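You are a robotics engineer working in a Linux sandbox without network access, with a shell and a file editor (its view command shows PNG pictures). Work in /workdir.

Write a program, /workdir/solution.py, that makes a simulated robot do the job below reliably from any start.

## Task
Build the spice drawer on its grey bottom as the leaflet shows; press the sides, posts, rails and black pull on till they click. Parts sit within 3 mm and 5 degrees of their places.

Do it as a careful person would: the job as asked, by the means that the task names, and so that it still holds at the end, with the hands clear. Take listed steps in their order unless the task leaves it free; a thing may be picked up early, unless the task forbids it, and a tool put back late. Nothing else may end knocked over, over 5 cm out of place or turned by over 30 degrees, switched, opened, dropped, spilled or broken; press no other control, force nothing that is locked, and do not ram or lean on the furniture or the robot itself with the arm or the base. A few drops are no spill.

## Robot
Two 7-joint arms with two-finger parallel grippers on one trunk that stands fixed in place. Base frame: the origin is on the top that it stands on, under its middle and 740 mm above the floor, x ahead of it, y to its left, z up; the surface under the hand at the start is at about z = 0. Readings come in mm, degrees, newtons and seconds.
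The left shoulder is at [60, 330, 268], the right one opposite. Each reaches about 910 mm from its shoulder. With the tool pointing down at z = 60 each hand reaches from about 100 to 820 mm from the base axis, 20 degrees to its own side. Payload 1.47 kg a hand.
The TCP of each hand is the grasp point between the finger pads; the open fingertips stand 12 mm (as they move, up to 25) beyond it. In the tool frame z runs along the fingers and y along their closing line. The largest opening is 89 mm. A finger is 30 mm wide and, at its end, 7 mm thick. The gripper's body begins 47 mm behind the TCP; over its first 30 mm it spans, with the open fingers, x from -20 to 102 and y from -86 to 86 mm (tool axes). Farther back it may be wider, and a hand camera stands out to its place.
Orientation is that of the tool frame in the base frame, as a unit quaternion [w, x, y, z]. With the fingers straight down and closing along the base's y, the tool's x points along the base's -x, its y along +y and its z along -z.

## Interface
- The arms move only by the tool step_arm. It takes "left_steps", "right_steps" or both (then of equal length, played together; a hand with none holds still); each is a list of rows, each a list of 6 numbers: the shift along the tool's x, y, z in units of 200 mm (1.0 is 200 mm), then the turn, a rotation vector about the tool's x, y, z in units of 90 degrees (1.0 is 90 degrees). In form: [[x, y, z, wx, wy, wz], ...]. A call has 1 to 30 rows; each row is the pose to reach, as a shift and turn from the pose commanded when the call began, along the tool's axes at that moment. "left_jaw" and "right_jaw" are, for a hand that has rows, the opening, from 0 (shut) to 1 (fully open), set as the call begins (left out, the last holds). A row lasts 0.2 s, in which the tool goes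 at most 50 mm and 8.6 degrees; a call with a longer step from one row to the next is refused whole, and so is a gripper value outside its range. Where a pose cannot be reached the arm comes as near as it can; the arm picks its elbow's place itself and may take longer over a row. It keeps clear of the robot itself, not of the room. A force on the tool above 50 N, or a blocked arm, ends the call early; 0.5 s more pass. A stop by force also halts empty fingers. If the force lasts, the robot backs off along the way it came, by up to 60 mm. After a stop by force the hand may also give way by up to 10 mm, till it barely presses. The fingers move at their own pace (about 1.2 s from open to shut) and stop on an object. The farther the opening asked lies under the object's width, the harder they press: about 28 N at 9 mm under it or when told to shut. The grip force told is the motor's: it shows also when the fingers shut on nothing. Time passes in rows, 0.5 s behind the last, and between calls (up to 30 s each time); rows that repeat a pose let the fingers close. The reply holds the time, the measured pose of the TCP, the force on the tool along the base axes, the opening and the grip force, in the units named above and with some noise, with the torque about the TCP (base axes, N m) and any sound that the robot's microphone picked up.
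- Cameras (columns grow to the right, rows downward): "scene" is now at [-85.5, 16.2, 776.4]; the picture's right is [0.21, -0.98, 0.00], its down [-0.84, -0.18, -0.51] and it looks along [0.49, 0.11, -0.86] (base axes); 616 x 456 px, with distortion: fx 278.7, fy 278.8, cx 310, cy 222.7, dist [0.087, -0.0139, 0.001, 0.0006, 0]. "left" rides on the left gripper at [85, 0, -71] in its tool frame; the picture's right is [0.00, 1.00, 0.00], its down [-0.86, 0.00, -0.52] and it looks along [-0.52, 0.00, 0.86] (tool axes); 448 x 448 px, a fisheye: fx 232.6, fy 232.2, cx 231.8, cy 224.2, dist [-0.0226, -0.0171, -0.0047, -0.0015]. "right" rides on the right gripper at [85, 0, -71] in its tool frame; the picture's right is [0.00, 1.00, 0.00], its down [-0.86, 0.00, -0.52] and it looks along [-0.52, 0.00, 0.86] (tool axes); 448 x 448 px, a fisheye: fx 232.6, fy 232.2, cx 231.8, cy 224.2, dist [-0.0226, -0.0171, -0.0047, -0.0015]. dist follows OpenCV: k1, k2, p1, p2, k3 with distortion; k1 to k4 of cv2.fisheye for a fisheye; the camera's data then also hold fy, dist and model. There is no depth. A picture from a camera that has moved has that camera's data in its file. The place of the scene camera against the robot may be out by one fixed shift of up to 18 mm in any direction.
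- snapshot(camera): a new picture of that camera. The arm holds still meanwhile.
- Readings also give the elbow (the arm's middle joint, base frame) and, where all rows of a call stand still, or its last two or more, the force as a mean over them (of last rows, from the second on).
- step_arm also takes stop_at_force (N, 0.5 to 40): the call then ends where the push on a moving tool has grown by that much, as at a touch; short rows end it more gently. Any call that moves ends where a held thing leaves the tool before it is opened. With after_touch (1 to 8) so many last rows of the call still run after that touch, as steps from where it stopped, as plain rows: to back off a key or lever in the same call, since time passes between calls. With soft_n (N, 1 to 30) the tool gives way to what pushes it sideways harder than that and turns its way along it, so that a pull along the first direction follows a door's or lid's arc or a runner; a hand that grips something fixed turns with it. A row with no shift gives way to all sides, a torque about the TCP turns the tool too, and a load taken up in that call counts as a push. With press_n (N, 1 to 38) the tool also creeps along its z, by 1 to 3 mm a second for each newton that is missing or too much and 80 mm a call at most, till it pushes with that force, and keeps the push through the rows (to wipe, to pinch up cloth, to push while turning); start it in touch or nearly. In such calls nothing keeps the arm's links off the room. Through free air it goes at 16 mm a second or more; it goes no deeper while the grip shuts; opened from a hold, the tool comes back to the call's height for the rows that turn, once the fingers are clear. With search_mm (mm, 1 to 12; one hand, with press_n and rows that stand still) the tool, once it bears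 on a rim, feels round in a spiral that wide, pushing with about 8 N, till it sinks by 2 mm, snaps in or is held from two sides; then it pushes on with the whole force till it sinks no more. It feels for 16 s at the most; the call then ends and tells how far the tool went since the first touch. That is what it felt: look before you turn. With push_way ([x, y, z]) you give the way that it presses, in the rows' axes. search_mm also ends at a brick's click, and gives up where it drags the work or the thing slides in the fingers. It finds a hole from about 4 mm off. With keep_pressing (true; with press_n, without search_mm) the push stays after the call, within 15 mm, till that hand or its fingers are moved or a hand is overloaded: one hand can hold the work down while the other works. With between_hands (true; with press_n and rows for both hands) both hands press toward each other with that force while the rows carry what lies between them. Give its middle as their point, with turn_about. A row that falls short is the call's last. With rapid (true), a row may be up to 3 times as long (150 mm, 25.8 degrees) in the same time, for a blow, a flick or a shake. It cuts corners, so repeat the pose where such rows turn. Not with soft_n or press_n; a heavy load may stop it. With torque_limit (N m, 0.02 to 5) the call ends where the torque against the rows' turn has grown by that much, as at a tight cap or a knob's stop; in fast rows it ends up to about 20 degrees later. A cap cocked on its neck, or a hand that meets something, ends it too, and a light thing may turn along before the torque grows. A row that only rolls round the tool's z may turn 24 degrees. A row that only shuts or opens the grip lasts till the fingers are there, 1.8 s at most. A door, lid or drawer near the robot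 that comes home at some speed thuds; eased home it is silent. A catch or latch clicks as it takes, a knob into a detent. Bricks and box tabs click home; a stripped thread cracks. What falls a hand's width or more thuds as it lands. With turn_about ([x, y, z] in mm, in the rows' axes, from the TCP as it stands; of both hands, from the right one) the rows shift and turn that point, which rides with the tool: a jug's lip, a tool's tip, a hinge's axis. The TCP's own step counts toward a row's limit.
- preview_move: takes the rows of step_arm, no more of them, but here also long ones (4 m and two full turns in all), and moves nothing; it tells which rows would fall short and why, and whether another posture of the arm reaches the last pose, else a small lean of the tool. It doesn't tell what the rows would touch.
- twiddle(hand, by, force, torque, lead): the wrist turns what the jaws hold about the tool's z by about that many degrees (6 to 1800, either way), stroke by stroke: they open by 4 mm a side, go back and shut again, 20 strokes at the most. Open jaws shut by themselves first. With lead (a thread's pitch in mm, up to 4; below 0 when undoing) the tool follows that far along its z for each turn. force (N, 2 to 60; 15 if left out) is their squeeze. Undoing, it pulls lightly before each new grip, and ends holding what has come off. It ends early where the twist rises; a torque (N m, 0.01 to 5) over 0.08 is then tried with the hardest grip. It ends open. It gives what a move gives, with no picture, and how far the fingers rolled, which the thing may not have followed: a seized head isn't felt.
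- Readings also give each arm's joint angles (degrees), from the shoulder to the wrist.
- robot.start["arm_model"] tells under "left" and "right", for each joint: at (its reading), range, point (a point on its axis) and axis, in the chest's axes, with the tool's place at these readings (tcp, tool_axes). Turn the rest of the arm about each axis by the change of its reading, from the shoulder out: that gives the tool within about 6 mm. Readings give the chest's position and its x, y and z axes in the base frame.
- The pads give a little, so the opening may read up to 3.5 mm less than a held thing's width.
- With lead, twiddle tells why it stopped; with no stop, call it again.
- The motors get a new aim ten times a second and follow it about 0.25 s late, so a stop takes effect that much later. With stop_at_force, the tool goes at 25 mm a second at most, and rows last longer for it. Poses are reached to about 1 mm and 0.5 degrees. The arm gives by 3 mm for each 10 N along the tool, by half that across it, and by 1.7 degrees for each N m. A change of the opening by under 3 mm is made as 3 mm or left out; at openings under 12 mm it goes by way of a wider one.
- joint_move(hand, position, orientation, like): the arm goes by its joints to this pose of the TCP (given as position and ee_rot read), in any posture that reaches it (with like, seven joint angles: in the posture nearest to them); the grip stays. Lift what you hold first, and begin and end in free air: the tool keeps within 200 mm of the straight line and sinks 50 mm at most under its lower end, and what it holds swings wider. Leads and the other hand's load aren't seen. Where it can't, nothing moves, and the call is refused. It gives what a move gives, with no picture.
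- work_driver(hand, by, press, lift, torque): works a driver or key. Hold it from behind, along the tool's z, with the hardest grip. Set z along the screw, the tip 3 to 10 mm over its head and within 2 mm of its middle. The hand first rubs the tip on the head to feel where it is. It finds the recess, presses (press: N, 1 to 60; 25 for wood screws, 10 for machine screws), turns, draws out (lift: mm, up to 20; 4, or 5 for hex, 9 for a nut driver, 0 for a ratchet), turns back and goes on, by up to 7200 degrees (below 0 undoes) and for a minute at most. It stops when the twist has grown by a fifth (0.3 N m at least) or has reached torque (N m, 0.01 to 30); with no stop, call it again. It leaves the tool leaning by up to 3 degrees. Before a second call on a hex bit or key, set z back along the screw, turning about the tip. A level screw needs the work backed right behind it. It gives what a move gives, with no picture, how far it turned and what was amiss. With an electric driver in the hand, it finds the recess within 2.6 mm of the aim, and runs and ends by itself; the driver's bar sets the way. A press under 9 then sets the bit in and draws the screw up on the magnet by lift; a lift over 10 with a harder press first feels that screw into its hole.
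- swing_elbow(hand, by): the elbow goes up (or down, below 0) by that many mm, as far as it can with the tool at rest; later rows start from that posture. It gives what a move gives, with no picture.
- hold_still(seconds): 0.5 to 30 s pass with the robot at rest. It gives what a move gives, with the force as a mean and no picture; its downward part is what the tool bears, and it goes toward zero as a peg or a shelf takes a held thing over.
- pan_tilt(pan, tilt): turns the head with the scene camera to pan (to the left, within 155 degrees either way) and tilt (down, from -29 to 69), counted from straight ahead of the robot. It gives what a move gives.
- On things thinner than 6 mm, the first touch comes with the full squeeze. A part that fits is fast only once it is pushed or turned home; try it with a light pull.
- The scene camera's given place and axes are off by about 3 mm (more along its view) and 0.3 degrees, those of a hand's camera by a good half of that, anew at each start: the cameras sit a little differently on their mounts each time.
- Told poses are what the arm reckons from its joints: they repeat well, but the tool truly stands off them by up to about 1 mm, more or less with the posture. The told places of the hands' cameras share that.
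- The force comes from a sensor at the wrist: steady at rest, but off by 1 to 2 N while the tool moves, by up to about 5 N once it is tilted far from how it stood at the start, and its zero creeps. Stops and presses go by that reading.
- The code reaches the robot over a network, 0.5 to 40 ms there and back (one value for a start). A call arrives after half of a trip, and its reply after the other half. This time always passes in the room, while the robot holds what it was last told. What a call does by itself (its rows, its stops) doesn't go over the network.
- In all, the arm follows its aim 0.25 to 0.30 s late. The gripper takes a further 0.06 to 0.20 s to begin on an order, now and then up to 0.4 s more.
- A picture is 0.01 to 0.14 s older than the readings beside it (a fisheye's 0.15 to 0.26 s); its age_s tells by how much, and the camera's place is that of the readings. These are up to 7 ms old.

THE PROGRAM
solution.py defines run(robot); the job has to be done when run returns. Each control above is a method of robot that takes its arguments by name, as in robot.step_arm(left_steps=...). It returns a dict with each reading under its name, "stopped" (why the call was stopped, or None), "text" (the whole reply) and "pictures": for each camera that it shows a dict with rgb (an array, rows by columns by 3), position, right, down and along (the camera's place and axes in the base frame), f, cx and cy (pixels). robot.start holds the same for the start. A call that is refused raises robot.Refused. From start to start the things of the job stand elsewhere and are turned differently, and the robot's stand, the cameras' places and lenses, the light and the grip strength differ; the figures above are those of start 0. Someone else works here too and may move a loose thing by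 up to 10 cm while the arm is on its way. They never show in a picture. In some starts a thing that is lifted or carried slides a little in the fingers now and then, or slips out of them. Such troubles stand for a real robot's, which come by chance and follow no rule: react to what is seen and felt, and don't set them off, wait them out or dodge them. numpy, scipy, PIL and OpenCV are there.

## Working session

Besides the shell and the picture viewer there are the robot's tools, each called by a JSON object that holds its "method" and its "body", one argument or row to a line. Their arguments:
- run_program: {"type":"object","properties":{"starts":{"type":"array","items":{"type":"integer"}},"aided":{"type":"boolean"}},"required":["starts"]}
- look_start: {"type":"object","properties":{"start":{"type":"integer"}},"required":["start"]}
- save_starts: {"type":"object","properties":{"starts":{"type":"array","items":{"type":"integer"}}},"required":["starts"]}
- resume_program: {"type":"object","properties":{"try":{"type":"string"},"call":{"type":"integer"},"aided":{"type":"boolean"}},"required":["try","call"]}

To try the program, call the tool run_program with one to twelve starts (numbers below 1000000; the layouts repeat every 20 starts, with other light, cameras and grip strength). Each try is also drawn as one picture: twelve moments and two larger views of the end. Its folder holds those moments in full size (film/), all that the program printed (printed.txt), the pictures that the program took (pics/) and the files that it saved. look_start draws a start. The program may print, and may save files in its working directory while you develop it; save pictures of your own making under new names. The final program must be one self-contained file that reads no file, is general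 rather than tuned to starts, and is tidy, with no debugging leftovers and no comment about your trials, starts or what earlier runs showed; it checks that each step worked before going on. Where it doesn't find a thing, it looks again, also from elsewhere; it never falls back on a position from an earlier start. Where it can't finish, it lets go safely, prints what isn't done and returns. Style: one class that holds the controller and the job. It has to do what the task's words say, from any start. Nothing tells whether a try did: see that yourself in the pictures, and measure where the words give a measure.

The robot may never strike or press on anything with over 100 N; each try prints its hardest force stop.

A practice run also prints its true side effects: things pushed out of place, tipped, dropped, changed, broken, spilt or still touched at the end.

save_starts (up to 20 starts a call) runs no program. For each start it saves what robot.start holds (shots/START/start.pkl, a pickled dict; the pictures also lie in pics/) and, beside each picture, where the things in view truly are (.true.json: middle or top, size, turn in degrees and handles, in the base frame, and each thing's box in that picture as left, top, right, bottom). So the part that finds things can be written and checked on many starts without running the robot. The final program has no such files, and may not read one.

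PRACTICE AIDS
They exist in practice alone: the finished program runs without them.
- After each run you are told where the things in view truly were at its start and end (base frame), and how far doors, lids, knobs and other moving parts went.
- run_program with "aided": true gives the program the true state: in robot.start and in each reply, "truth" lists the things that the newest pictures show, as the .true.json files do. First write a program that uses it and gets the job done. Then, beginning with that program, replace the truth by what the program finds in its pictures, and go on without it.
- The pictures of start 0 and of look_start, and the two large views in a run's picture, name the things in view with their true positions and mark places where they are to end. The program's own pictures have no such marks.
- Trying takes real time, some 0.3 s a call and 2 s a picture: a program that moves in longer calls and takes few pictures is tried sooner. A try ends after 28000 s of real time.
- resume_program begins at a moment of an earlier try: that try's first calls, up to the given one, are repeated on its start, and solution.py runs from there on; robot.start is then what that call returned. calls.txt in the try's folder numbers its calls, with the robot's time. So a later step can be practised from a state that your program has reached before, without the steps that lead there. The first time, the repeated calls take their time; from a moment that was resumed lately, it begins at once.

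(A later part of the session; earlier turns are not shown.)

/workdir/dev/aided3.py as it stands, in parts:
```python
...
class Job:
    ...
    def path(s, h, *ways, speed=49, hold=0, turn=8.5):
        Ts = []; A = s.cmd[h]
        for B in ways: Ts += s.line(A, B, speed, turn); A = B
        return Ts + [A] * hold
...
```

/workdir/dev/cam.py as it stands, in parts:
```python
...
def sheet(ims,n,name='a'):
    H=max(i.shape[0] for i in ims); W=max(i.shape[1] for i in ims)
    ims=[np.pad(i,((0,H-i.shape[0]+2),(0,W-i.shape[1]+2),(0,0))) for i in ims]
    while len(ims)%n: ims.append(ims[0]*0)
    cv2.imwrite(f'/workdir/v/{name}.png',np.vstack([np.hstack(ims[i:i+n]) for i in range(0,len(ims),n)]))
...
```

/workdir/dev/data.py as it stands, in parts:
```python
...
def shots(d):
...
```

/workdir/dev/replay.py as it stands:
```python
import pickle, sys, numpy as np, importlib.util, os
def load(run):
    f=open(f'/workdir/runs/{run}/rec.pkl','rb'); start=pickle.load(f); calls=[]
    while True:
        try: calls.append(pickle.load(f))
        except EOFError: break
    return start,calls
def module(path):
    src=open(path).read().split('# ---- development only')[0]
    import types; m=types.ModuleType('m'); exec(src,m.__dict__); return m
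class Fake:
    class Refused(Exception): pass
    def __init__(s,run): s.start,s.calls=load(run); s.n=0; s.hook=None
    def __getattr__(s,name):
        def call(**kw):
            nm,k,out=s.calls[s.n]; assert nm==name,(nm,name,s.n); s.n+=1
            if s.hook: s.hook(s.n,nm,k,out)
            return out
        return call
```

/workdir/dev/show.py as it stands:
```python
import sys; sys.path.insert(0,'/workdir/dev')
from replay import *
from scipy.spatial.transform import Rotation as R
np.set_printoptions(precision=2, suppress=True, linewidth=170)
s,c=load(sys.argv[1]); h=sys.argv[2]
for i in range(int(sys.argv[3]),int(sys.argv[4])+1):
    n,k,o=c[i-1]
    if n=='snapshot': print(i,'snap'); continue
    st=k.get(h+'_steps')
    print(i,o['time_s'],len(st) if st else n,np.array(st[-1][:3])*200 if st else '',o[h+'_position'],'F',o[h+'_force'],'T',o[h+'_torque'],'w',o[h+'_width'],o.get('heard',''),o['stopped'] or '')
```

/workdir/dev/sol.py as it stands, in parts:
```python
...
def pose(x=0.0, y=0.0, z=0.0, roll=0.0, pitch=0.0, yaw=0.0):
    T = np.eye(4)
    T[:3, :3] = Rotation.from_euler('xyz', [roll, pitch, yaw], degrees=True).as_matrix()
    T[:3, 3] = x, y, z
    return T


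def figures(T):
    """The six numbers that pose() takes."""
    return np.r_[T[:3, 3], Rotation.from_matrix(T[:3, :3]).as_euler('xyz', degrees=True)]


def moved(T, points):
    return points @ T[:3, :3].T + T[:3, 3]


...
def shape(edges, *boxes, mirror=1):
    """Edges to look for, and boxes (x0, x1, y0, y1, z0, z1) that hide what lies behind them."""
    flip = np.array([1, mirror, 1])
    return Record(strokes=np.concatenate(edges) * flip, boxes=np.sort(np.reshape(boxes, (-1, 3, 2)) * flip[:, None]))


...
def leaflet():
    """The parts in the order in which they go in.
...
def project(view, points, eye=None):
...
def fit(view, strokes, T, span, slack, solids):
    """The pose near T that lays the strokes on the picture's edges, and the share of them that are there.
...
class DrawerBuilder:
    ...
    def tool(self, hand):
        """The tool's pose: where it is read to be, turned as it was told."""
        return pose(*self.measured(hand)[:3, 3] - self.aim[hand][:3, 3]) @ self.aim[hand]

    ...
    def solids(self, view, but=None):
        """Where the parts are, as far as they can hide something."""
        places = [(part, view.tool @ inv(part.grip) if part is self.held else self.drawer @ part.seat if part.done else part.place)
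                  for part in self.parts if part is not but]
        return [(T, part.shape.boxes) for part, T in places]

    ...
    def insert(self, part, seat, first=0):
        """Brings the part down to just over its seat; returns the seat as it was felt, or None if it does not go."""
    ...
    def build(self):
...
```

View /workdir/v/a.png

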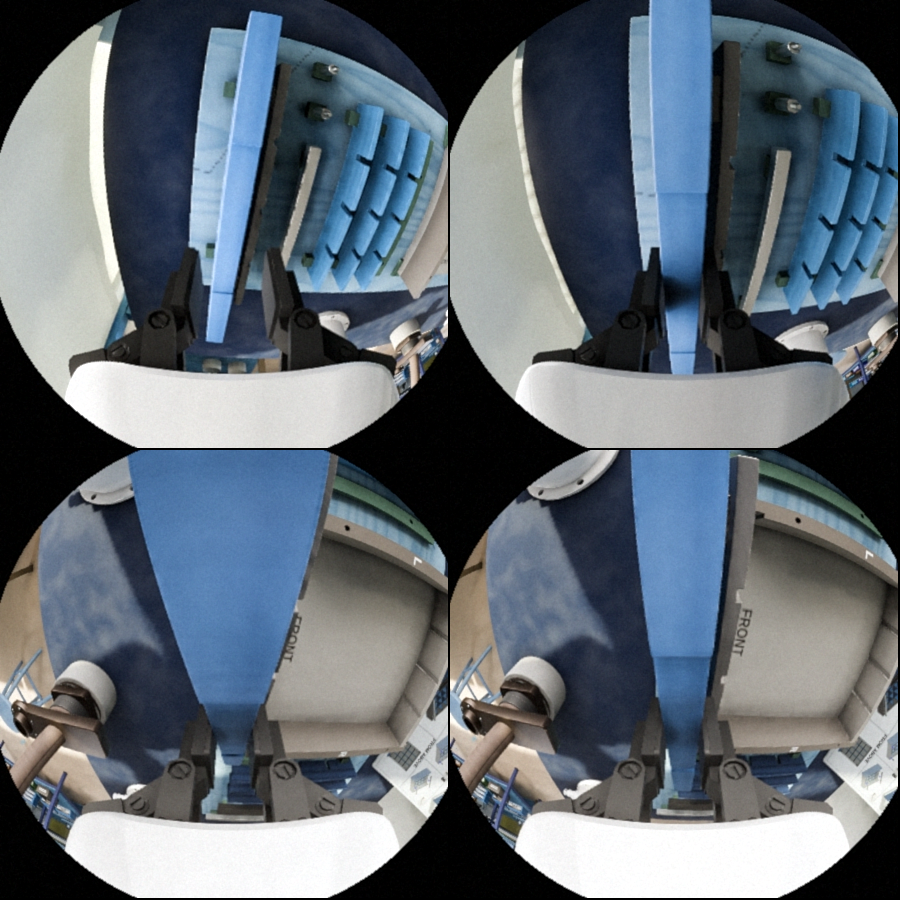

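```bash
cd /workdir; grep -n "def sheet" -A12 dev/cam.py; cat > dev/views.py <<'E'
import sys, pickle, copy; sys.path.insert(0,'/workdir/dev')
from replay import *
np.set_printoptions(precision=2, suppress=True, linewidth=170)
def held_views(run):
    """every look with a part in the hand: (call, part name, nominal grip, view)"""
    m=module(f'/workdir/runs/{run}/solution.py'); r=Fake(run); out=[]
    class B(m.DrawerBuilder):
        def look(s,hand):
            v=super().look(hand)
            out.append(m.Record(n=r.n,held=s.held and s.held.name,grip=s.held and s.held.grip.copy(),view=v,solids=s.solids(v,s.held) if s.parts[0].place is not None else [],drawer=s.drawer,hand=hand)); return v
    b=B(r)
    try: b.build()
    except (RuntimeError,IndexError,AssertionError): pass
    return out
E
cat > dev/t7.py <<'E'
from views import *
import sol,time,cv2
from sol import *
from cam import sheet
P={p.name:p for p in leaflet()}; ims=[]
for o in held_views('016_start23'):
    if o.held!='front': continue
    p=P[o.held]; v=o.view; t=time.time(); res=[]
    for pitch in range(-24,25,3):
        for z in (-8,-4,0,4):
            T=v.tool@pose(z=8)@pose(z=-z,pitch=pitch)@pose(z=-8)@inv(o.grip)
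            f=fit(v,p.shape.strokes,T,(6,1,2,0,1.5,0),(5,.7,3,.2,2,.3),[(T,p.shape.boxes)]); res.append((f.score*len(getattr(f,'hits',())),f))
    res.sort(key=lambda r:-r[0])
    for s,f in res[:2]: print(o.n,'%.1f %.2f'%(s,f.score),figures(inv(v.tool@inv(o.grip))@f.pose))
    f=res[0][1]; im=cv2.resize(v.image.clip(0,255).astype('uint8'),None,fx=2,fy=2)
    for (u,w),h in zip(project(v,moved(f.pose,f.strokes[:,3])),f.hits): cv2.circle(im,(int(2*u+.5),int(2*w+.5)),2,(0,255,0) if h>.5 else (255,0,0),-1)
    ims.append(im[:760,200:720,::-1].copy())
print(time.time()-t); sheet(ims[:3],3,'a')
E
cd dev; python t7.py
```

```text
64:def sheet(ims,n,name='a'):
65-    H=max(i.shape[0] for i in ims); W=max(i.shape[1] for i in ims)
66-    ims=[np.pad(i,((0,H-i.shape[0]+2),(0,W-i.shape[1]+2),(0,0))) for i in ims]
67-    while len(ims)%n: ims.append(ims[0]*0)
68-    cv2.imwrite(f'/workdir/v/{name}.png',np.vstack([np.hstack(ims[i:i+n]) for i in range(0,len(ims),n)]))
69-def run(n):
70-    import glob
71-    d=glob.glob(f'/workdir/runs/{n:03d}_*')[0]
72-    return {f.split('/')[-1][:-4]:load(f[:-4]) for f in sorted(glob.glob(d+'/pics/*.png'))}
73-def near(C,p,kind=''):
74-    return min((c for k,c in C.items() if kind in k),key=lambda c:np.linalg.norm(c.pos-p))
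75-def blob(c,P,rad=5):
76-    """centre of dark hole near the projection of P"""
left side: in
right side: in
back: in
142 52.1 0.83 [ -5.1    0.21 -12.96   0.13  -1.64   0.5 ]
142 46.8 0.73 [-4.96  0.7  -8.71  0.1   2.18  0.02]
144 31.7 0.42 [ -6.31   0.34  -8.24   0.   -23.29  -0.17]
144 30.2 0.43 [ -0.76   0.44  -5.15   0.17 -22.88  -0.39]
160 43.4 0.52 [ -8.36   0.8  -12.44   0.33 -18.06   0.1 ]
160 34.8 0.50 [  2.02   0.86  -7.95   0.14 -13.11  -0.39]
207 36.0 0.42 [ -6.33   0.64  -9.25  -0.15 -18.22   0.07]
207 32.8 0.44 [ -7.78   0.72 -12.08   0.05 -13.78   0.12]
248 34.5 0.41 [-10.78  -1.   -12.53   0.   -20.69  -0.14]
248 30.4 0.41 [ -4.65  -0.69 -10.66   0.03 -22.61  -0.08]
2.294239044189453
```

View /workdir/v/a.png

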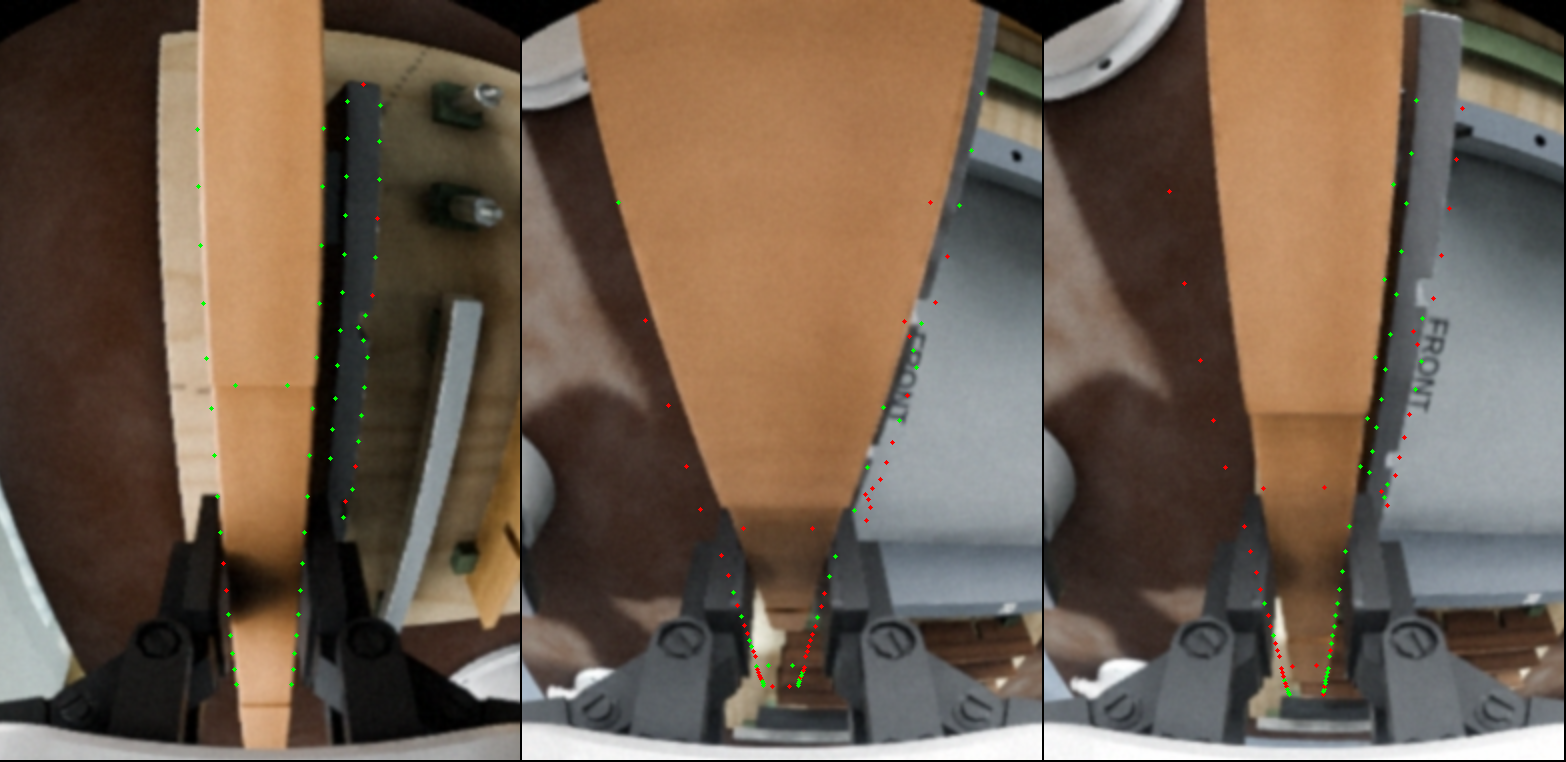

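```bash
cd /workdir; python - <<'E'
import sys; sys.path.insert(0,'dev')
from replay import *
for run in ('013_start21','014_start22','016_start23'):
    s,c=load(run)
    for i,(n,k,o) in enumerate(c):
        for h in ('left','right'):
            st=k.get(h+'_steps')
            if st and len(st)in(2,3) and abs(st[-1][2]*200+16)<1 and c[i+1][0]=='snapshot':
                p=c[i-1][2]
                print(run,i+1,h,'close %.1f'%(p['time_s']-c[i-2][2]['time_s']),'lift %.1f'%(o['time_s']-p['time_s']),p[h+'_finger_force'],o[h+'_finger_force'],o[h+'_force'],'dz %.1f'%(o[h+'_position'][2]-p[h+'_position'][2]))
s,c=load('016_start23')
print(c[140][2]['text'][:700]); print(c[156][2]['text'][:400]); print(np.array(c[156][1]['left_steps'])[:4,:3]*200, c[155][2]['left_position'],c[156][2]['left_position'])
E
cat dev/data.py | head -40; ls runs/011_start12/pics | wc -l
```

```text
013_start21 26 left close 1.4 lift 1.0 28.0 27.9 [-0.2, -0.2, -3.3] dz 15.0
013_start21 50 right close 1.4 lift 1.0 27.6 28.1 [-0.1, -0.8, -3.5] dz 15.4
013_start21 71 right close 1.4 lift 0.9 27.5 27.6 [0.0, 0.2, -1.2] dz 16.2
013_start21 98 left close 1.4 lift 1.0 28.2 28.3 [-0.1, -0.2, -4.8] dz 16.1
013_start21 164 left close 1.4 lift 1.0 27.8 27.8 [0.1, 0.2, -5.0] dz 16.2
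013_start21 226 left close 1.4 lift 1.0 27.7 27.8 [0.1, -0.1, -4.8] dz 16.3
014_start22 26 left close 1.4 lift 0.9 27.9 27.6 [0.2, -0.2, -3.0] dz 14.5
014_start22 46 right close 1.3 lift 1.0 27.3 28.0 [-0.3, -0.4, -3.6] dz 16.4
014_start22 66 right close 1.4 lift 0.9 28.4 27.9 [0.0, -0.2, -1.6] dz 15.5
016_start23 26 left close 1.1 lift 1.1 28.3 27.6 [0.1, 0.2, -3.4] dz 16.1
016_start23 47 right close 1.4 lift 0.9 27.6 27.7 [-0.3, 0.1, -3.3] dz 15.3
016_start23 106 right close 1.4 lift 1.0 27.7 28.2 [-0.3, 0.2, -1.4] dz 16.0
016_start23 141 left close 1.1 lift 1.8 27.4 28.2 [1.3, -0.8, 3.3] dz 17.2
time_s: 163.2
left_position: [357.2, 558.9, 128.8]
left_ee_rot: [0.0, 1.0, 0.004, 0.0]
left_force: [1.3, -0.8, 3.3]
left_torque: [-0.03, 0.03, 0.12]
left_width: 18.0
left_finger_force: 28.2
left_joint angles: [-21.0, -9.9, -16.6, 145.0, -4.0, 44.6, -34.0]
left_elbow: [54.0, 344.0, 565.0]
right_position: [340.3, -420.0, 279.3]
right_ee_rot: [0.0, 1.0, 0.0, 0.0]
right_force: [-0.2, 0.0, 0.0]
right_torque: [0.0, -0.03, 0.02]
right_width: 25.9
right_finger_force: 0.0
right_joint angles: [-16.7, -36.6, -0.9, 140.7, -0.5, 75.9, -17.3]
right_elbow: [-66.9, -293.0, 533.8]
left joints allow a turn about the tool's z of: [180.0, -210.0]
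chest position: [-0.0, 0.1, 268.1]
chest axes: [[1.0, 0.0, 0.0], 
time_s: 178.6
left_position: [233.2, 124.6, 170.0]
left_ee_rot: [0.004, 0.706, 0.708, -0.008]
left_force: [-0.1, 3.0, -2.8]
left_torque: [0.08, -0.01, 0.02]
left_width: 18.0
left_finger_force: 28.1
left_joint angles: [-11.4, -64.3, 52.4, 156.2, 47.5, 80.1, 97.6]
left_elbow: [-176.9, 240.0, 424.1]
right_position: [340.3, -420.1, 279.3]
right_ee_rot: [0.0, 1.0, 0.0, 0.0]
right_force: [-0.2, 0.1, 0.0
[[7.05617065e-02 8.10979410e-05 4.56336476e+00]
 [1.41123413e-01 1.62195882e-04 9.12672952e+00]
 [2.11685120e-01 2.43293823e-04 1.36900943e+01]
 [2.82246826e-01 3.24391764e-04 1.82534590e+01]] [233.1, 123.0, 170.9] [233.2, 124.6, 170.0]
import json, glob, cv2, numpy as np
def shots(d):
    d='/workdir/runs/'+d
    L=json.load(open(d+'/log.json'))
    fs=sorted(f for f in glob.glob(d+'/pics/*.png') if not f.split('/')[-1].startswith('000'))
    assert len(fs)==len(L),(len(fs),len(L))
    for e,f in zip(L,fs):
        e['file']=f; e['cam']['rgb']=cv2.imread(f)[...,::-1].copy()
    return L
126
```

```bash
cd /workdir/dev; python - <<'E'
from data import shots
from cam import sheet
import cv2
L=shots('011_start12')
print([(i,e.get('tag'),e.get('name')) for i,e in enumerate(L)][:6], L[0].keys())
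import collections
for i,e in enumerate(L): print(i,{k:v for k,v in e.items() if isinstance(v,str) and k!='file'},end='; ')
E
```

```text
[(0, 'kit', None), (1, 'cal', None), (2, 'cal', None), (3, 'cal', None), (4, 'cal', None), (5, 'cal', None)] dict_keys(['tag', 'hand', 'part', 't', 'cam', 'tcp', 'cmd', 'width', 'truth', 'near', 'K', 'file'])
0 {'tag': 'kit', 'hand': 'scene'}; 1 {'tag': 'cal', 'hand': 'right'}; 2 {'tag': 'cal', 'hand': 'right'}; 3 {'tag': 'cal', 'hand': 'right'}; 4 {'tag': 'cal', 'hand': 'right'}; 5 {'tag': 'cal', 'hand': 'left'}; 6 {'tag': 'cal', 'hand': 'left'}; 7 {'tag': 'cal', 'hand': 'left'}; 8 {'tag': 'cal', 'hand': 'left'}; 9 {'tag': 'rack', 'hand': 'left'}; 10 {'tag': 'hover', 'hand': 'left'}; 11 {'tag': 'done', 'hand': 'left'}; 12 {'tag': 'rack', 'hand': 'right'}; 13 {'tag': 'hover', 'hand': 'right'}; 14 {'tag': 'done', 'hand': 'right'}; 15 {'tag': 'rack', 'hand': 'right'}; 16 {'tag': 'hover', 'hand': 'right'}; 17 {'tag': 'done', 'hand': 'right'}; 18 {'tag': 'rack', 'hand': 'left'}; 19 {'tag': 'hover', 'hand': 'left'}; 20 {'tag': 'done', 'hand': 'left'}; 21 {'tag': 'rack', 'hand': 'left'}; 22 {'tag': 'hover', 'hand': 'left'}; 23 {'tag': 'done', 'hand': 'left'}; 24 {'tag': 'rack', 'hand': 'left'}; 25 {'tag': 'hover', 'hand': 'left'}; 26 {'tag': 'done', 'hand': 'left'}; 27 {'tag': 'rack', 'hand': 'left'}; 28 {'tag': 'hover', 'hand': 'left'}; 29 {'tag': 'done', 'hand': 'left'}; 30 {'tag': 'rack', 'hand': 'right'}; 31 {'tag': 'hover', 'hand': 'right'}; 32 {'tag': 'done', 'hand': 'right'}; 33 {'tag': 'rack', 'hand': 'right'}; 34 {'tag': 'hover', 'hand': 'right'}; 35 {'tag': 'done', 'hand': 'right'}; 36 {'tag': 'rack', 'hand': 'right'}; 37 {'tag': 'hover', 'hand': 'right'}; 38 {'tag': 'done', 'hand': 'right'}; 39 {'tag': 'rack', 'hand': 'left'}; 40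 {'tag': 'hover', 'hand': 'left'}; 41 {'tag': 'done', 'hand': 'left'}; 42 {'tag': 'rack', 'hand': 'left'}; 43 {'tag': 'hover', 'hand': 'left'}; 44 {'tag': 'done', 'hand': 'left'}; 45 {'tag': 'rack', 'hand': 'right'}; 46 {'tag': 'hover', 'hand': 'right'}; 47 {'tag': 'done', 'hand': 'right'}; 48 {'tag': 'rack', 'hand': 'right'}; 49 {'tag': 'hover', 'hand': 'right'}; 50 {'tag': 'done', 'hand': 'right'}; 51 {'tag': 'rack', 'hand': 'right'}; 52 {'tag': 'hover', 'hand': 'right'}; 53 {'tag': 'done', 'hand': 'right'}; 54 {'tag': 'rack', 'hand': 'left'}; 55 {'tag': 'hover', 'hand': 'left'}; 56 {'tag': 'done', 'hand': 'left'}; 57 {'tag': 'rack', 'hand': 'right'}; 58 {'tag': 'hover', 'hand': 'right'}; 59 {'tag': 'failed', 'hand': 'right'}; 
```

```bash
cd /workdir/dev; python - <<'E'
from data import shots
from cam import sheet
import cv2
L=shots('011_start12')
f=lambda i: cv2.resize(L[i]['cam']['rgb'][:380,20:440,::-1],None,fx=1.25,fy=1.25,interpolation=cv2.INTER_CUBIC)
sheet([f(i) for i in (27,39,54,36,48,57)],3,'a')
E
```

```text
(no output)
```

View /workdir/v/a.png

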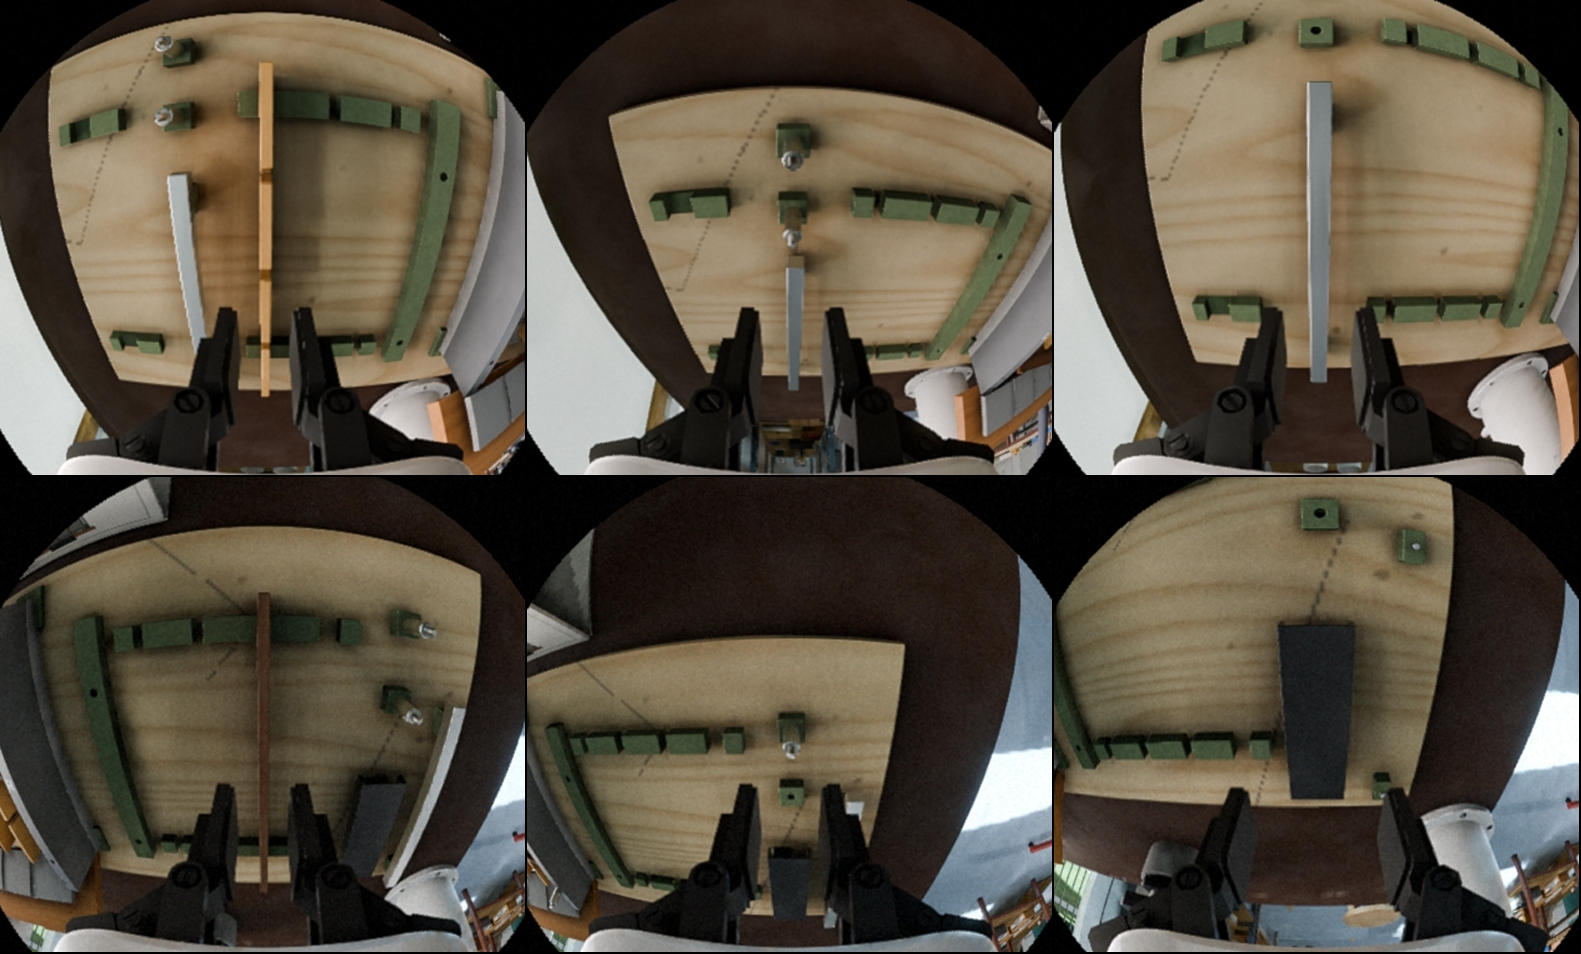

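```bash
cd /workdir/dev; head -30 t6.py; grep -n -i "pull" aided3.py; sed -n '/^def part_job/,$p' aided3.py | head -5; tail -25 ../runs/011_start12/printed.txt | cut -c1-200; tail -12 ../runs/011_start13/printed.txt | cut -c1-200; tail -30 ../runs/012_start13/printed.txt | cut -c1-200
```

```text
import sys; sys.path.insert(0,'/workdir/dev')
from bench import *
import bench
rng=np.random.default_rng(0); parts=sol.leaflet(); p=parts[2]; p.grip=pose(0,0,0)@sol.DOWN
A=pose(-8,6,0)@D@p.seat@p.grip
Bench.draw=lambda s: np.zeros(6)
r=Bench(parts,2,p.grip,raised(A,62),rng); b=sol.DrawerBuilder(r); b.aim['right']=raised(A,62); b.go('right',hold=1); b.tare('right')
def rep(t): print(t,r.wrench(),'creep %.2f'%figures(inv(r.body('hand')@inv(p.grip))@r.body('part'))[4])
for d in (58,57,56,55,54,54,54,53,53,53,54,55,56):
    b.play({'right':[raised(A,d)]*2}); rep(d)
for k in range(3):
    b.play({'right':[pose(np.cos(a),np.sin(a))@raised(A,53) for a in np.arange(8)*np.pi/4]+[raised(A,53)]*2}); rep('c')
100:        H = max(P[2, 3] + 85, Q[2, 3] + depth + 25) + (30 if name in ('post', 'rail', 'pull') else 0)
165:        s.fit('pull', 'right', K @ pose(-70, -404, 39.3), B @ pose(-147.0, 0, 95, -90), (0, 0, 9), 38, 12, 1)
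   press [1.  0.2 4.3] z 135.4 [-2.9  0.9  8.4] [0.05, 0.07, -0.06] 12.0 
   press [1.6 0.4 6.2] z 135.3 [-2.2 -0.8 11.6] [-0.01, 0.08, -0.02] 12.0 
   press [2.2 0.5 8.1] z 135.2 [-4.9 -1.3 16.6] [0.0, 0.14, -0.02] 12.0 
   press [ 3.   0.6 10.1] z 135.2 [-5.1 -0.3 20.3] [0.0, 0.18, -0.02] 12.0 
   tips [-0.3  0.5  0. ] z 152.5 [ 0.1 -0.  -0.6] [0.0, 0.0, 0.01] 0.0 
   press [0.1 0.1 1.4] z 148.9 [-1.2 -0.   2.3] [-0.01, 0.06, 0.01] 0.0 
   press [0.7 0.  3.3] z 148.8 [-3.   0.2  6.5] [0.01, 0.18, 0.0] 0.0 
   press [1.3 0.  5.3] z 148.8 [-3.3  1.1 10.3] [0.02, 0.24, -0.01] 0.0 
   press [ 1.9 -0.   7.3] z 148.8 [-4.3 -0.6 14.2] [-0.02, 0.34, 0.02] 0.0 
   press [2.7 0.1 9.3] z 148.8 [-4.3  0.1 17.7] [0.0, 0.36, 0.0] 0.0 
   press [ 3.5 -0.  11.3] z 148.8 [-4.4  1.  21.3] [0.04, 0.44, -0.01] 0.0 
   press [ 4.1 -0.  13.3] z 148.8 [-3.6  0.1 24.4] [-0.01, 0.48, 0.01] 0.0 
   press [ 4.9 -0.  15.3] z 148.8 [-5.3  0.1 28.6] [-0.01, 0.55, 0.0] 0.0 
   press [ 5.7 -0.1 17.3] z 148.8 [-5.5  0.9 32.2] [0.02, 0.62, -0.01] 0.0 
   truth done [1. 0.] 1.0 -90.0 0
pull 396.9
   pitch 8
   grip [0.1 0.3 0.1] z 50.5 [ 0.1 -0.1  0. ] [0.03, 0.09, 0.03] 37.6 [  6 -26  37 170  31  42  14]
   hover [ 0.6 -0.2 -0.2] z 164.0 [ 0.3 -0.1 -1. ] [0.06, 0.06, 0.01] 37.6 [-41 -43 104 106  51  63 135]
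   enter [1.1 0.  4.7] z 150.9 [-0.2 -4.   8.2] [0.26, 0.22, 0.28] 37.6 
   spiral 1 [1.  0.  4.7] z 150.9 [ 0.3 -3.4  6.9] [0.24, 0.19, 0.28] 37.6 
   spiral 2 [0.9 0.2 4.6] z 150.8 [ 0.2 -3.4  7.1] [0.27, 0.13, 0.14] 37.6 
   heard snap 419.5
   spiral 3 [0.8 0.1 4.1] z 150.3 [ 0.  -4.1  6.9] [0.33, 0.07, 0.18] 37.6 
FAILED
   enter [0.4 0.3 1.2] z 177.9 [-0.5  2.7 -0.7] [-0.32, 0.03, 0.02] 18.0 
   spiral 1 [ 0.3 -0.3  0.7] z 177.4 [-1.4  0.6 -2.8] [-0.27, 0.11, -0.04] 18.0 
   spiral 2 [ 0.1  0.3 -0.4] z 176.3 [-0.3  0.4 -5.1] [-0.05, -0.02, -0.01] 18.0 
   in [ 0.2 -2.5 13.7] z 139.4 [-6.1  4.3 27.4] [0.04, 0.11, 0.09] 18.0 
   press [ 0.3 -3.3 12.9] z 134.6 [-5.3  3.3 25.7] [-0.04, 0.05, 0.1] 18.0 
   truth done [ 9. -1.] 61.0 -90.0 13
oak div 115.2
   truth rack [0. 0.] 0.0 0.0 0
   grip [-0.1  0.3  0.5] z 63.5 [-0.   0.4 -0.1] [-0.06, -0.03, 0.0] 6.0 [-15 -28  40 170  31  37  -4]
   hover [-0.2  0.6  0.8] z 151.3 [0.  1.4 2.3] [-0.06, 0.29, -0.11] 6.0 [-46 -15  98 127  20  53  39]
   truth hover [-1.5 -0.1] 27.2 0.0 14
SLID {'name': 'oak divider', 'centre': [321.0, -38.0, 125.0], 'size': [230.0, 6.0, 45.0], 'yaw': 0.0, 'tilt': 14, 'foot_top_z': [76.0, 175.0]}
   d 53 [ 0.8 -0.   0.9] z 140.6 [-0.5  1.2  1.8] [0.32, 0.03, 0.03] 12.0 
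   d 54 [0.5 0.1 0.3] z 141.0 [0.  0.1 1.1] [0.23, 0.01, -0.01] 12.0 
   d 55 [ 0.2  0.1 -0.1] z 141.6 [-0.4  0.2 -0.7] [0.03, -0.01, 0.02] 12.0 
   d 56 [ 0.2 -0.  -0.1] z 142.6 [ 0.   0.2 -1.2] [-0.04, 0.01, 0.0] 12.0 
   d 57 [ 0.3 -0.2 -0.1] z 143.6 [-0.1  0.3 -1.3] [-0.05, -0.01, 0.0] 12.0 
   truth hover [-1.3 19. ] 72.0 -90.0 1
{'name': 'drawer back', 'centre': [440.0, 39.0, 129.0], 'size': [241.0, 12.0, 56.0], 'yaw': -90.0, 'tilt': 1, 'foot_top_z': [100.0, 159.0]}
   d 58 [ 0.4 -0.1  0.1] z 144.8 [-0.1  0.1 -1. ] [0.0, -0.01, 0.01] 12.0 
   d 56 [ 0.4 -0.1  0.2] z 142.9 [-0.1  0.1 -1. ] [-0.02, -0.02, 0.0] 12.0 
   d 55 [ 0.3 -0.  -0.2] z 141.5 [-0.2  0.2 -0.4] [0.07, -0.03, -0.01] 12.0 
   d 54 [ 0.3 -0.   0.7] z 141.4 [-0.1 -0.4  0.1] [0.07, 0.01, 0.01] 12.0 
   circle [0.3 0.5 0.3] z 141.0 [-0.2 -0.3  0. ] [0.08, 0.0, 0.01] 12.0 
   circle [0.4 0.2 0.1] z 140.8 [ 0.1 -0.1 -0.3] [0.07, 0.0, -0.01] 12.0 
   circle [ 0.8 -0.2 -0.1] z 140.6 [-0.1  0.  -0.3] [0.01, -0.01, 0.0] 12.0 
   d 55 [ 0.4 -0.2 -0.3] z 141.4 [ 0.   0.2 -1.1] [-0.03, 0.02, 0.0] 12.0 
   d 56 [ 0.2 -0.4 -0.1] z 142.6 [-0.3  0.1 -1.2] [-0.02, -0.03, 0.0] 12.0 
   d 57 [-0.  -0.3  0. ] z 143.7 [-0.1  0.2 -1.1] [-0.03, -0.01, 0.0] 12.0 
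   both 58 [0.4 0.1 0.1] z 144.8 [-0.2 -0.2 -0.5] [-0.16, -0.01, 0.0] 12.0 
   both 56 [0.3 0.3 1.1] z 143.8 [-0.1  1.8  2.1] [-0.37, -0.03, 0.02] 12.0 
   both 55 [0.2 0.3 1.2] z 142.9 [0.  1.4 3.5] [-0.31, 0.0, 0.01] 12.0 
   both 54 [0.2 0.3 2.2] z 142.9 [-0.8  0.6  5.2] [-0.34, 0.01, 0.0] 12.0 
   both 53 [0.3 0.3 3.2] z 142.9 [-1.3 -0.6  7.1] [-0.27, 0.09, 0.02] 12.0 
   both 52 [0.3 0.3 4.2] z 142.9 [-2.3 -1.2  9.4] [-0.34, 0.08, 0.0] 12.0 
   both 53 [0.3 0.3 3.2] z 142.9 [-1.5 -0.6  7.2] [-0.28, 0.06, 0.01] 12.0 
   both 54 [0.3 0.3 2.2] z 142.9 [-0.7  0.5  5.3] [-0.3, 0.04, 0.0] 12.0 
   both 55 [0.3 0.3 1.2] z 142.9 [0.1 1.2 3.1] [-0.26, 0.0, 0.01] 12.0 
   both 56 [ 0.1 -0.2  0.2] z 142.9 [-0.2  0.5  0.7] [-0.22, -0.04, 0.02] 12.0 
   both 57 [-0.  -0.4 -0.2] z 143.5 [-0.1  0.1 -1.1] [-0.06, -0.01, 0.0] 12.0 
   truth hover [-1.3 18. ] 71.0 -90.0 0
{'name': 'drawer back', 'centre': [440.0, 38.0, 130.0], 'size': [241.0, 12.0, 56.0], 'yaw': -90.0, 'tilt': 0, 'foot_top_z': [101.0, 158.0]}
```

```bash
cd /workdir/dev; head -20 t5.py | cut -c1-200; sed -n '/^rail/,/^pull/p' ../runs/011_start12/printed.txt | cut -c1-90 | awk 'NR<16 || /rail|heard|truth/'; sed -n 150,168p aided3.py | cut -c1-200
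```

```text
import sys; sys.path.insert(0,'/workdir/dev')
from replay import *
np.set_printoptions(precision=2,suppress=True,linewidth=170)
run='013_start21'; m=module(f'/workdir/runs/{run}/solution.py'); r=Fake(run); b=m.DrawerBuilder(r)
from scipy.spatial.transform import Rotation as R
def hook(n,nm,k,out):
    if nm=='step_arm' and (121<=n<=136 or 167<n<173 or 191<n<200 or 29<n<38 or 53<n<59):
        h='left' if 'left_steps' in k else 'right'
        q=out[h+'_ee_rot']; Rm=R.from_quat(np.roll(q,-1)).as_matrix()
        print(n,h,out[h+'_joint angles'],R.from_matrix(Rm@b.aim[h][:3,:3].T).as_rotvec(degrees=True), np.array(out[h+'_position'])-b.aim[h][:3,3])
r.hook=hook
b.run()
rail 303.3
   pitch 8
   truth rack [0. 0.] 0.0 -90.0 0
   grip [-0.1 -0.4 -0.3] z 51.8 [-0.  -0.4  0.4] [0.03, 0.34, 0.06] 12.0 [  6 -26  23 172 
   hover [ 0.  -0.1 -0.3] z 158.5 [ 0.2 -0.  -1.4] [0.07, 0.0, -0.01] 12.0 [ 13  18  46 11
   truth hover [0.  0.1] 0.3 -90.0 0
   enter [0.6 0.4 0.4] z 141.2 [1.4 1.  0. ] [0.06, 0.0, -0.01] 12.0 
   in [0.6 0.4 1.1] z 139.9 [2.4 1.2 1.1] [0.06, -0.02, -0.01] 12.0 
   press [0.3 0.5 2.3] z 137.1 [2.  0.2 3.5] [0.03, -0.03, -0.01] 12.0 
   press [0.3 0.7 4.2] z 137.0 [ 0.5 -0.1  7.4] [0.04, 0.01, -0.02] 12.0 
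   press [0.4 1.3 6.2] z 137.0 [-0.4 -1.4 11.4] [0.01, 0.02, -0.06] 12.0 
   heard snap 321.0
   press [1.2 1.4 7.3] z 136.1 [-0.8 -3.5 14.5] [-0.05, 0.13, -0.03] 12.0 
   tips [-0.1  0.2  0.1] z 152.6 [ 0.  -0.3 -0.1] [0.03, 0.0, 0.0] 0.0 
   press [0.  0.3 1. ] z 148.5 [ 0.1 -1.1  2.1] [0.07, 0.05, 0.0] 0.0 
   truth done [1. 0.] -1.0 -90.0 0
rail 356.8
   truth rack [1. 0.] 0.0 -90.0 0
   truth hover [0.8 0.2] 0.1 -90.0 0
   truth done [1. 0.] 1.0 -90.0 0
                s.go(h, B @ pose(0, 0, 120, y) @ TD, hold=3, turn=23); s.snap(h, 'cal')
            s.go(h, B @ pose(0, 0, 120) @ TD, turn=23)
            if h == 'right': s.go(h, at(s.cmd[h], 200), s.parked(h))
        s.fit('left drawer side', 'left', K @ pose(0, 190, 83), B @ pose(0, 124, 56), (0, 0, 0), 14, 9.5, 1)
        s.fit('right drawer side', 'right', K @ pose(0, -190, 83), B @ pose(0, -124, 56), (0, 0, 0), 14, 9.5, 1)
        s.fit('back', 'right', K @ pose(0, -352, 71), B @ pose(118.3, 0, 56, -90), (0, 0, 0), 12, 56)
        s.fit('front', 'left', K @ pose(0, 438, 122), B @ pose(-140.0, 0, 95, 90), (0, 0, -2), 18, 56)
        for a, b in ((232, -58.5), (272, 0), (312, 58.5)):
            s.fit('oak div', 'left', K @ pose(0, a, 60), B @ pose(-.3, b, 45), (0, 0, 3), 6, 56)
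        for a, b in ((-232, 55.7), (-272, -.3), (-312, -56.3)):
            s.fit('walnut', 'right', K @ pose(0, a, 60), B @ pose(b, 0, 45, -90), (29, 0, 3), 6, 56)
        for h, x, y, a, b in (('left', 90, 365, -85, 124), ('left', 135, 365, 85, 124), ('right', 50, -405, -85, -124), ('right', 105, -405, 85, -124)):
            s.fit('post', h, K @ pose(x, y, 59), B @ pose(a, b, 88), (0, 0, 0), 10, 8, 1)
        s.fit('rail', 'right', K @ pose(-50, -452, 40), B @ pose(0, -124, 94), (0, 0, 10), 12, 7, 1)
        s.fit('rail', 'left', K @ pose(-50, 363, 40), B @ pose(0, 124, 94), (0, 0, 10), 12, 7, 1)
        s.fit('pull', 'right', K @ pose(-70, -404, 39.3), B @ pose(-147.0, 0, 95, -90), (0, 0, 9), 38, 12, 1)
        s.go('right', at(s.cmd['right'], 250), s.parked('right'))
        s.snap('scene', 'end')
        print('END', s.last['time_s'])
```

```bash
cd /workdir/dev; python - <<'E'
from data import shots
from cam import sheet
import cv2
L=shots('011_start12')
f=lambda i: cv2.resize(L[i]['cam']['rgb'][:400,20:440,::-1],None,fx=1.25,fy=1.25,interpolation=cv2.INTER_CUBIC)
sheet([f(i) for i in (40,52,53,58,59,34)],3,'a')
print([t for t in L[59]['truth'] if 'pull' in t['name'] or 'front' in t['name']], L[59]['tcp'], L[58]['tcp'])
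E
```

```text
[{'name': 'oak drawer front', 'centre': [165.0, 233.0, 98.0], 'size': [290.0, 36.0, 103.0], 'yaw': -92.0, 'tilt': 31, 'foot_top_z': [15.0, 181.0]}] [177.1, 220.0, 150.3] [176.9, 219.7, 164.0]
```

View /workdir/v/a.png

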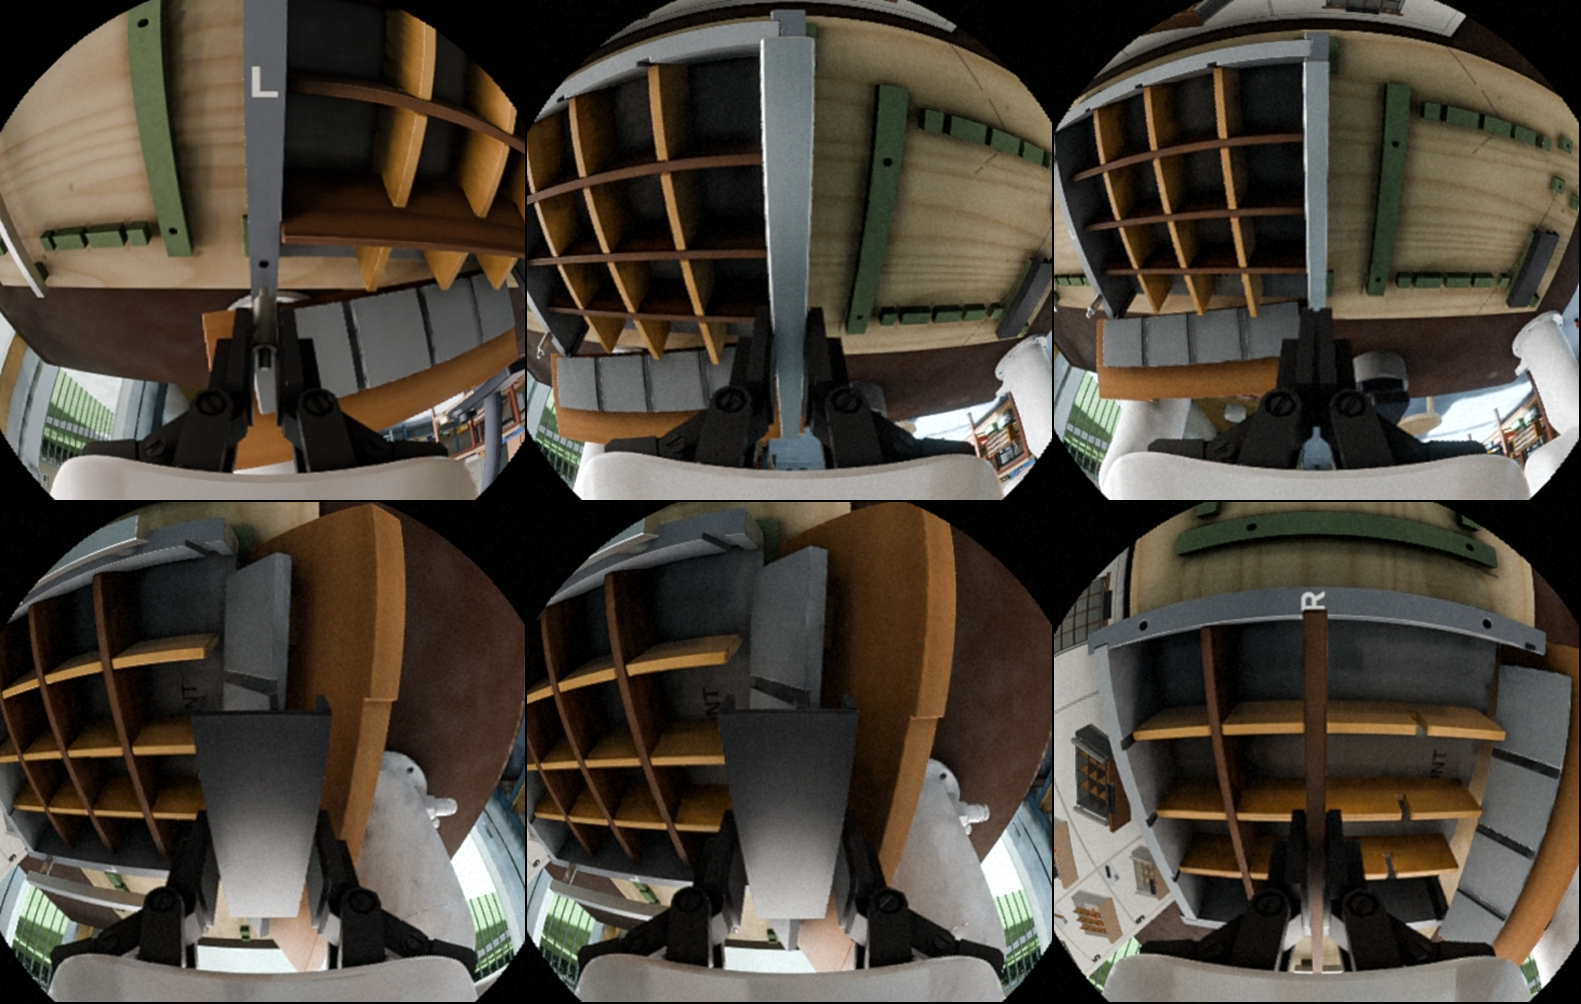

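```bash
cd /workdir; sed -n '1,/^back/p' runs/016_start23/dev.txt | grep -E "fit (<gen|see|check)|mount|side|felt" | cut -c1-110; python dev/show.py 016_start23 right 47 47; python dev/show.py 016_start23 right 64 66;  python dev/show.py 016_start23 right 91 97; python dev/show.py 016_start23 left 25 25; python dev/show.py 016_start23 left 37 38
```

```text
   mount right [ 2.94  1.51  0.12  0.09  0.01 -0.01] [371.37 120.67  31.     0.     0.    -0.24]
   mount right [ 2.95  1.54  0.14  0.1   0.   -0.01] [371.37 120.67  31.     0.     0.    -0.24]
   mount left [ 0.42 -1.22  0.29 -0.11 -0.12 -0.06] [373.85 119.75  31.     0.     0.     0.02]
   mount left [ 0.57 -1.26  0.28 -0.12 -0.15 -0.06] [373.84 119.76  31.     0.     0.     0.01]
left side 36.5 #20
   fit <genexpr> [ 0.44  0.11 -0.15  0.    0.   -0.07] 0.78 78
   fit see_held [-0.32  0.99  0.22 -0.   -0.03  0.17] 0.84 41
   fit see_held [-0.36  0.6   0.07  0.   -0.01 -0.24] 0.81 41
   mount left [ 0.98 -1.31  0.27 -0.13 -0.16 -0.32] [373.83 119.81  31.     0.     0.     0.19]
   fit see_drawer [ 0.66  0.26 -0.08  0.   -0.    0.23] 0.92 45
   fit see_drawer [ 0.02  0.01 -0.    0.    0.    0.01] 0.91 47
   felt [ 0.   -0.5   0.    0.    0.   -0.19] grip [ 0.65  0.   -0.25 -0.    0.    0.  ]
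   fit see_drawer [ 0.25 -0.31 -0.2   0.03 -0.01  0.14] 0.84 172
   fit see_drawer [-0.    0.11 -0.02  0.    0.    0.02] 0.89 70
   fit check [-0.   -0.1   0.    0.   -0.   -0.03] 0.89 26
right side 58.5 #41
   fit <genexpr> [-2.49 -0.7   0.09  0.    0.   -0.28] 0.80 78
   fit see_held [-0.11 -1.51  0.12 -0.   -0.02 -0.16] 0.77 41
   fit see_held [-0.08 -1.23  0.13  0.   -0.02 -0.16] 0.74 41
   mount right [ 1.13  1.6   0.11  0.11  0.37 -0.07] [374.74 119.67  31.     0.     0.     0.65]
   fit see_drawer [-2.45  0.67  0.02  0.    0.    0.21] 0.74 32
   fit see_drawer [-0.03 -0.   -0.    0.    0.    0.  ] 0.74 30
   felt None grip [-0.08  0.   -0.09 -0.    0.    0.  ]
   fit see_held [ 0.13 -0.04  0.08  0.   -0.01 -0.17] 0.78 41
   fit see_drawer [-0.76 -0.32 -0.21 -0.   -0.   -0.46] 0.93 34
   fit see_drawer [ 0.01  0.01 -0.   -0.    0.   -0.01] 0.93 35
   felt [ 0.01  0.84  0.    0.    0.   -0.13] grip [-0.08  0.   -0.09 -0.    0.    0.  ]
   fit see_drawer [-0.43  0.65  0.27 -0.   -0.   -0.01] 0.83 133
   fit see_drawer [ 0.02  0.   -0.01 -0.    0.   -0.  ] 0.88 28
   fit check [-0.06  0.02  0.16  0.   -0.07 -0.01] 0.79 78
47 67.1 2 [  0.   0. -16.] [353.1, -71.6, 98.3] F [-0.3, 0.1, -3.3] T [0.0, -0.05, -0.01] w 13.9  
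64 80.3 1 [-1.2  0.5  0. ] [371.9, -2.8, 95.7] F [0.1, -0.5, -1.7] T [-0.06, -0.14, -0.04] w 13.9  
65 81.1 1 [-0.5  1.2  0. ] [371.9, -3.4, 95.5] F [0.0, 1.0, -2.9] T [0.09, 0.0, -0.1] w 13.9  
66 81.8 1 [ 0.02 -0.19  1.1 ] [371.8, -3.2, 95.4] F [-0.5, 0.6, -1.0] T [0.06, -0.07, -0.1] w 13.9  
91 101.7 1 [ 0.12 -0.    1.1 ] [371.4, -3.5, 92.7] F [0.4, 0.3, -2.9] T [0.0, -0.04, 0.02] w 13.9  
92 103.4 6 [-0.64  0.82  8.86] [371.7, -3.2, 87.9] F [-1.4, -1.3, 6.0] T [-0.1, -0.06, 0.08] w 13.9  
93 104.6 3 [-1.34  1.41  3.16] [371.8, -3.3, 87.8] F [-2.1, -2.0, 12.8] T [-0.15, 0.18, 0.13] w 13.9  
94 105.7 3 [-1.04  1.1   3.16] [371.4, -3.4, 86.9] F [-2.4, -2.0, 17.2] T [-0.07, 0.17, 0.08] w 13.9 snap 
95 106.7 2 [-0.53  0.54  2.26] [371.4, -3.4, 86.9] F [-1.7, -0.3, 19.2] T [-0.11, 0.2, 0.05] w 13.9  
96 107.8 3 [ 2.91 -3.09 -9.43] [371.5, -3.4, 86.9] F [-1.9, -1.3, 2.7] T [0.1, -0.14, 0.06] w 13.9  
97 109.4 1 [0. 0. 0.] [371.5, -3.4, 86.9] F [-0.1, 0.2, 0.0] T [-0.02, -0.02, 0.0] w 28.1  
25 42.6 1 [-0. -0.  0.] [356.9, 310.0, 82.6] F [0.4, -0.7, 0.1] T [-0.03, 0.02, -0.04] w 13.9  
37 54.6 3 [ 3.94  0.9  -9.18] [374.3, 243.5, 86.5] F [1.5, -2.1, 1.1] T [-0.03, -0.1, -0.06] w 13.9  
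38 56.2 1 [0. 0. 0.] [374.2, 243.5, 86.5] F [0.1, 0.2, -0.1] T [-0.02, 0.01, 0.0] w 27.6  
```

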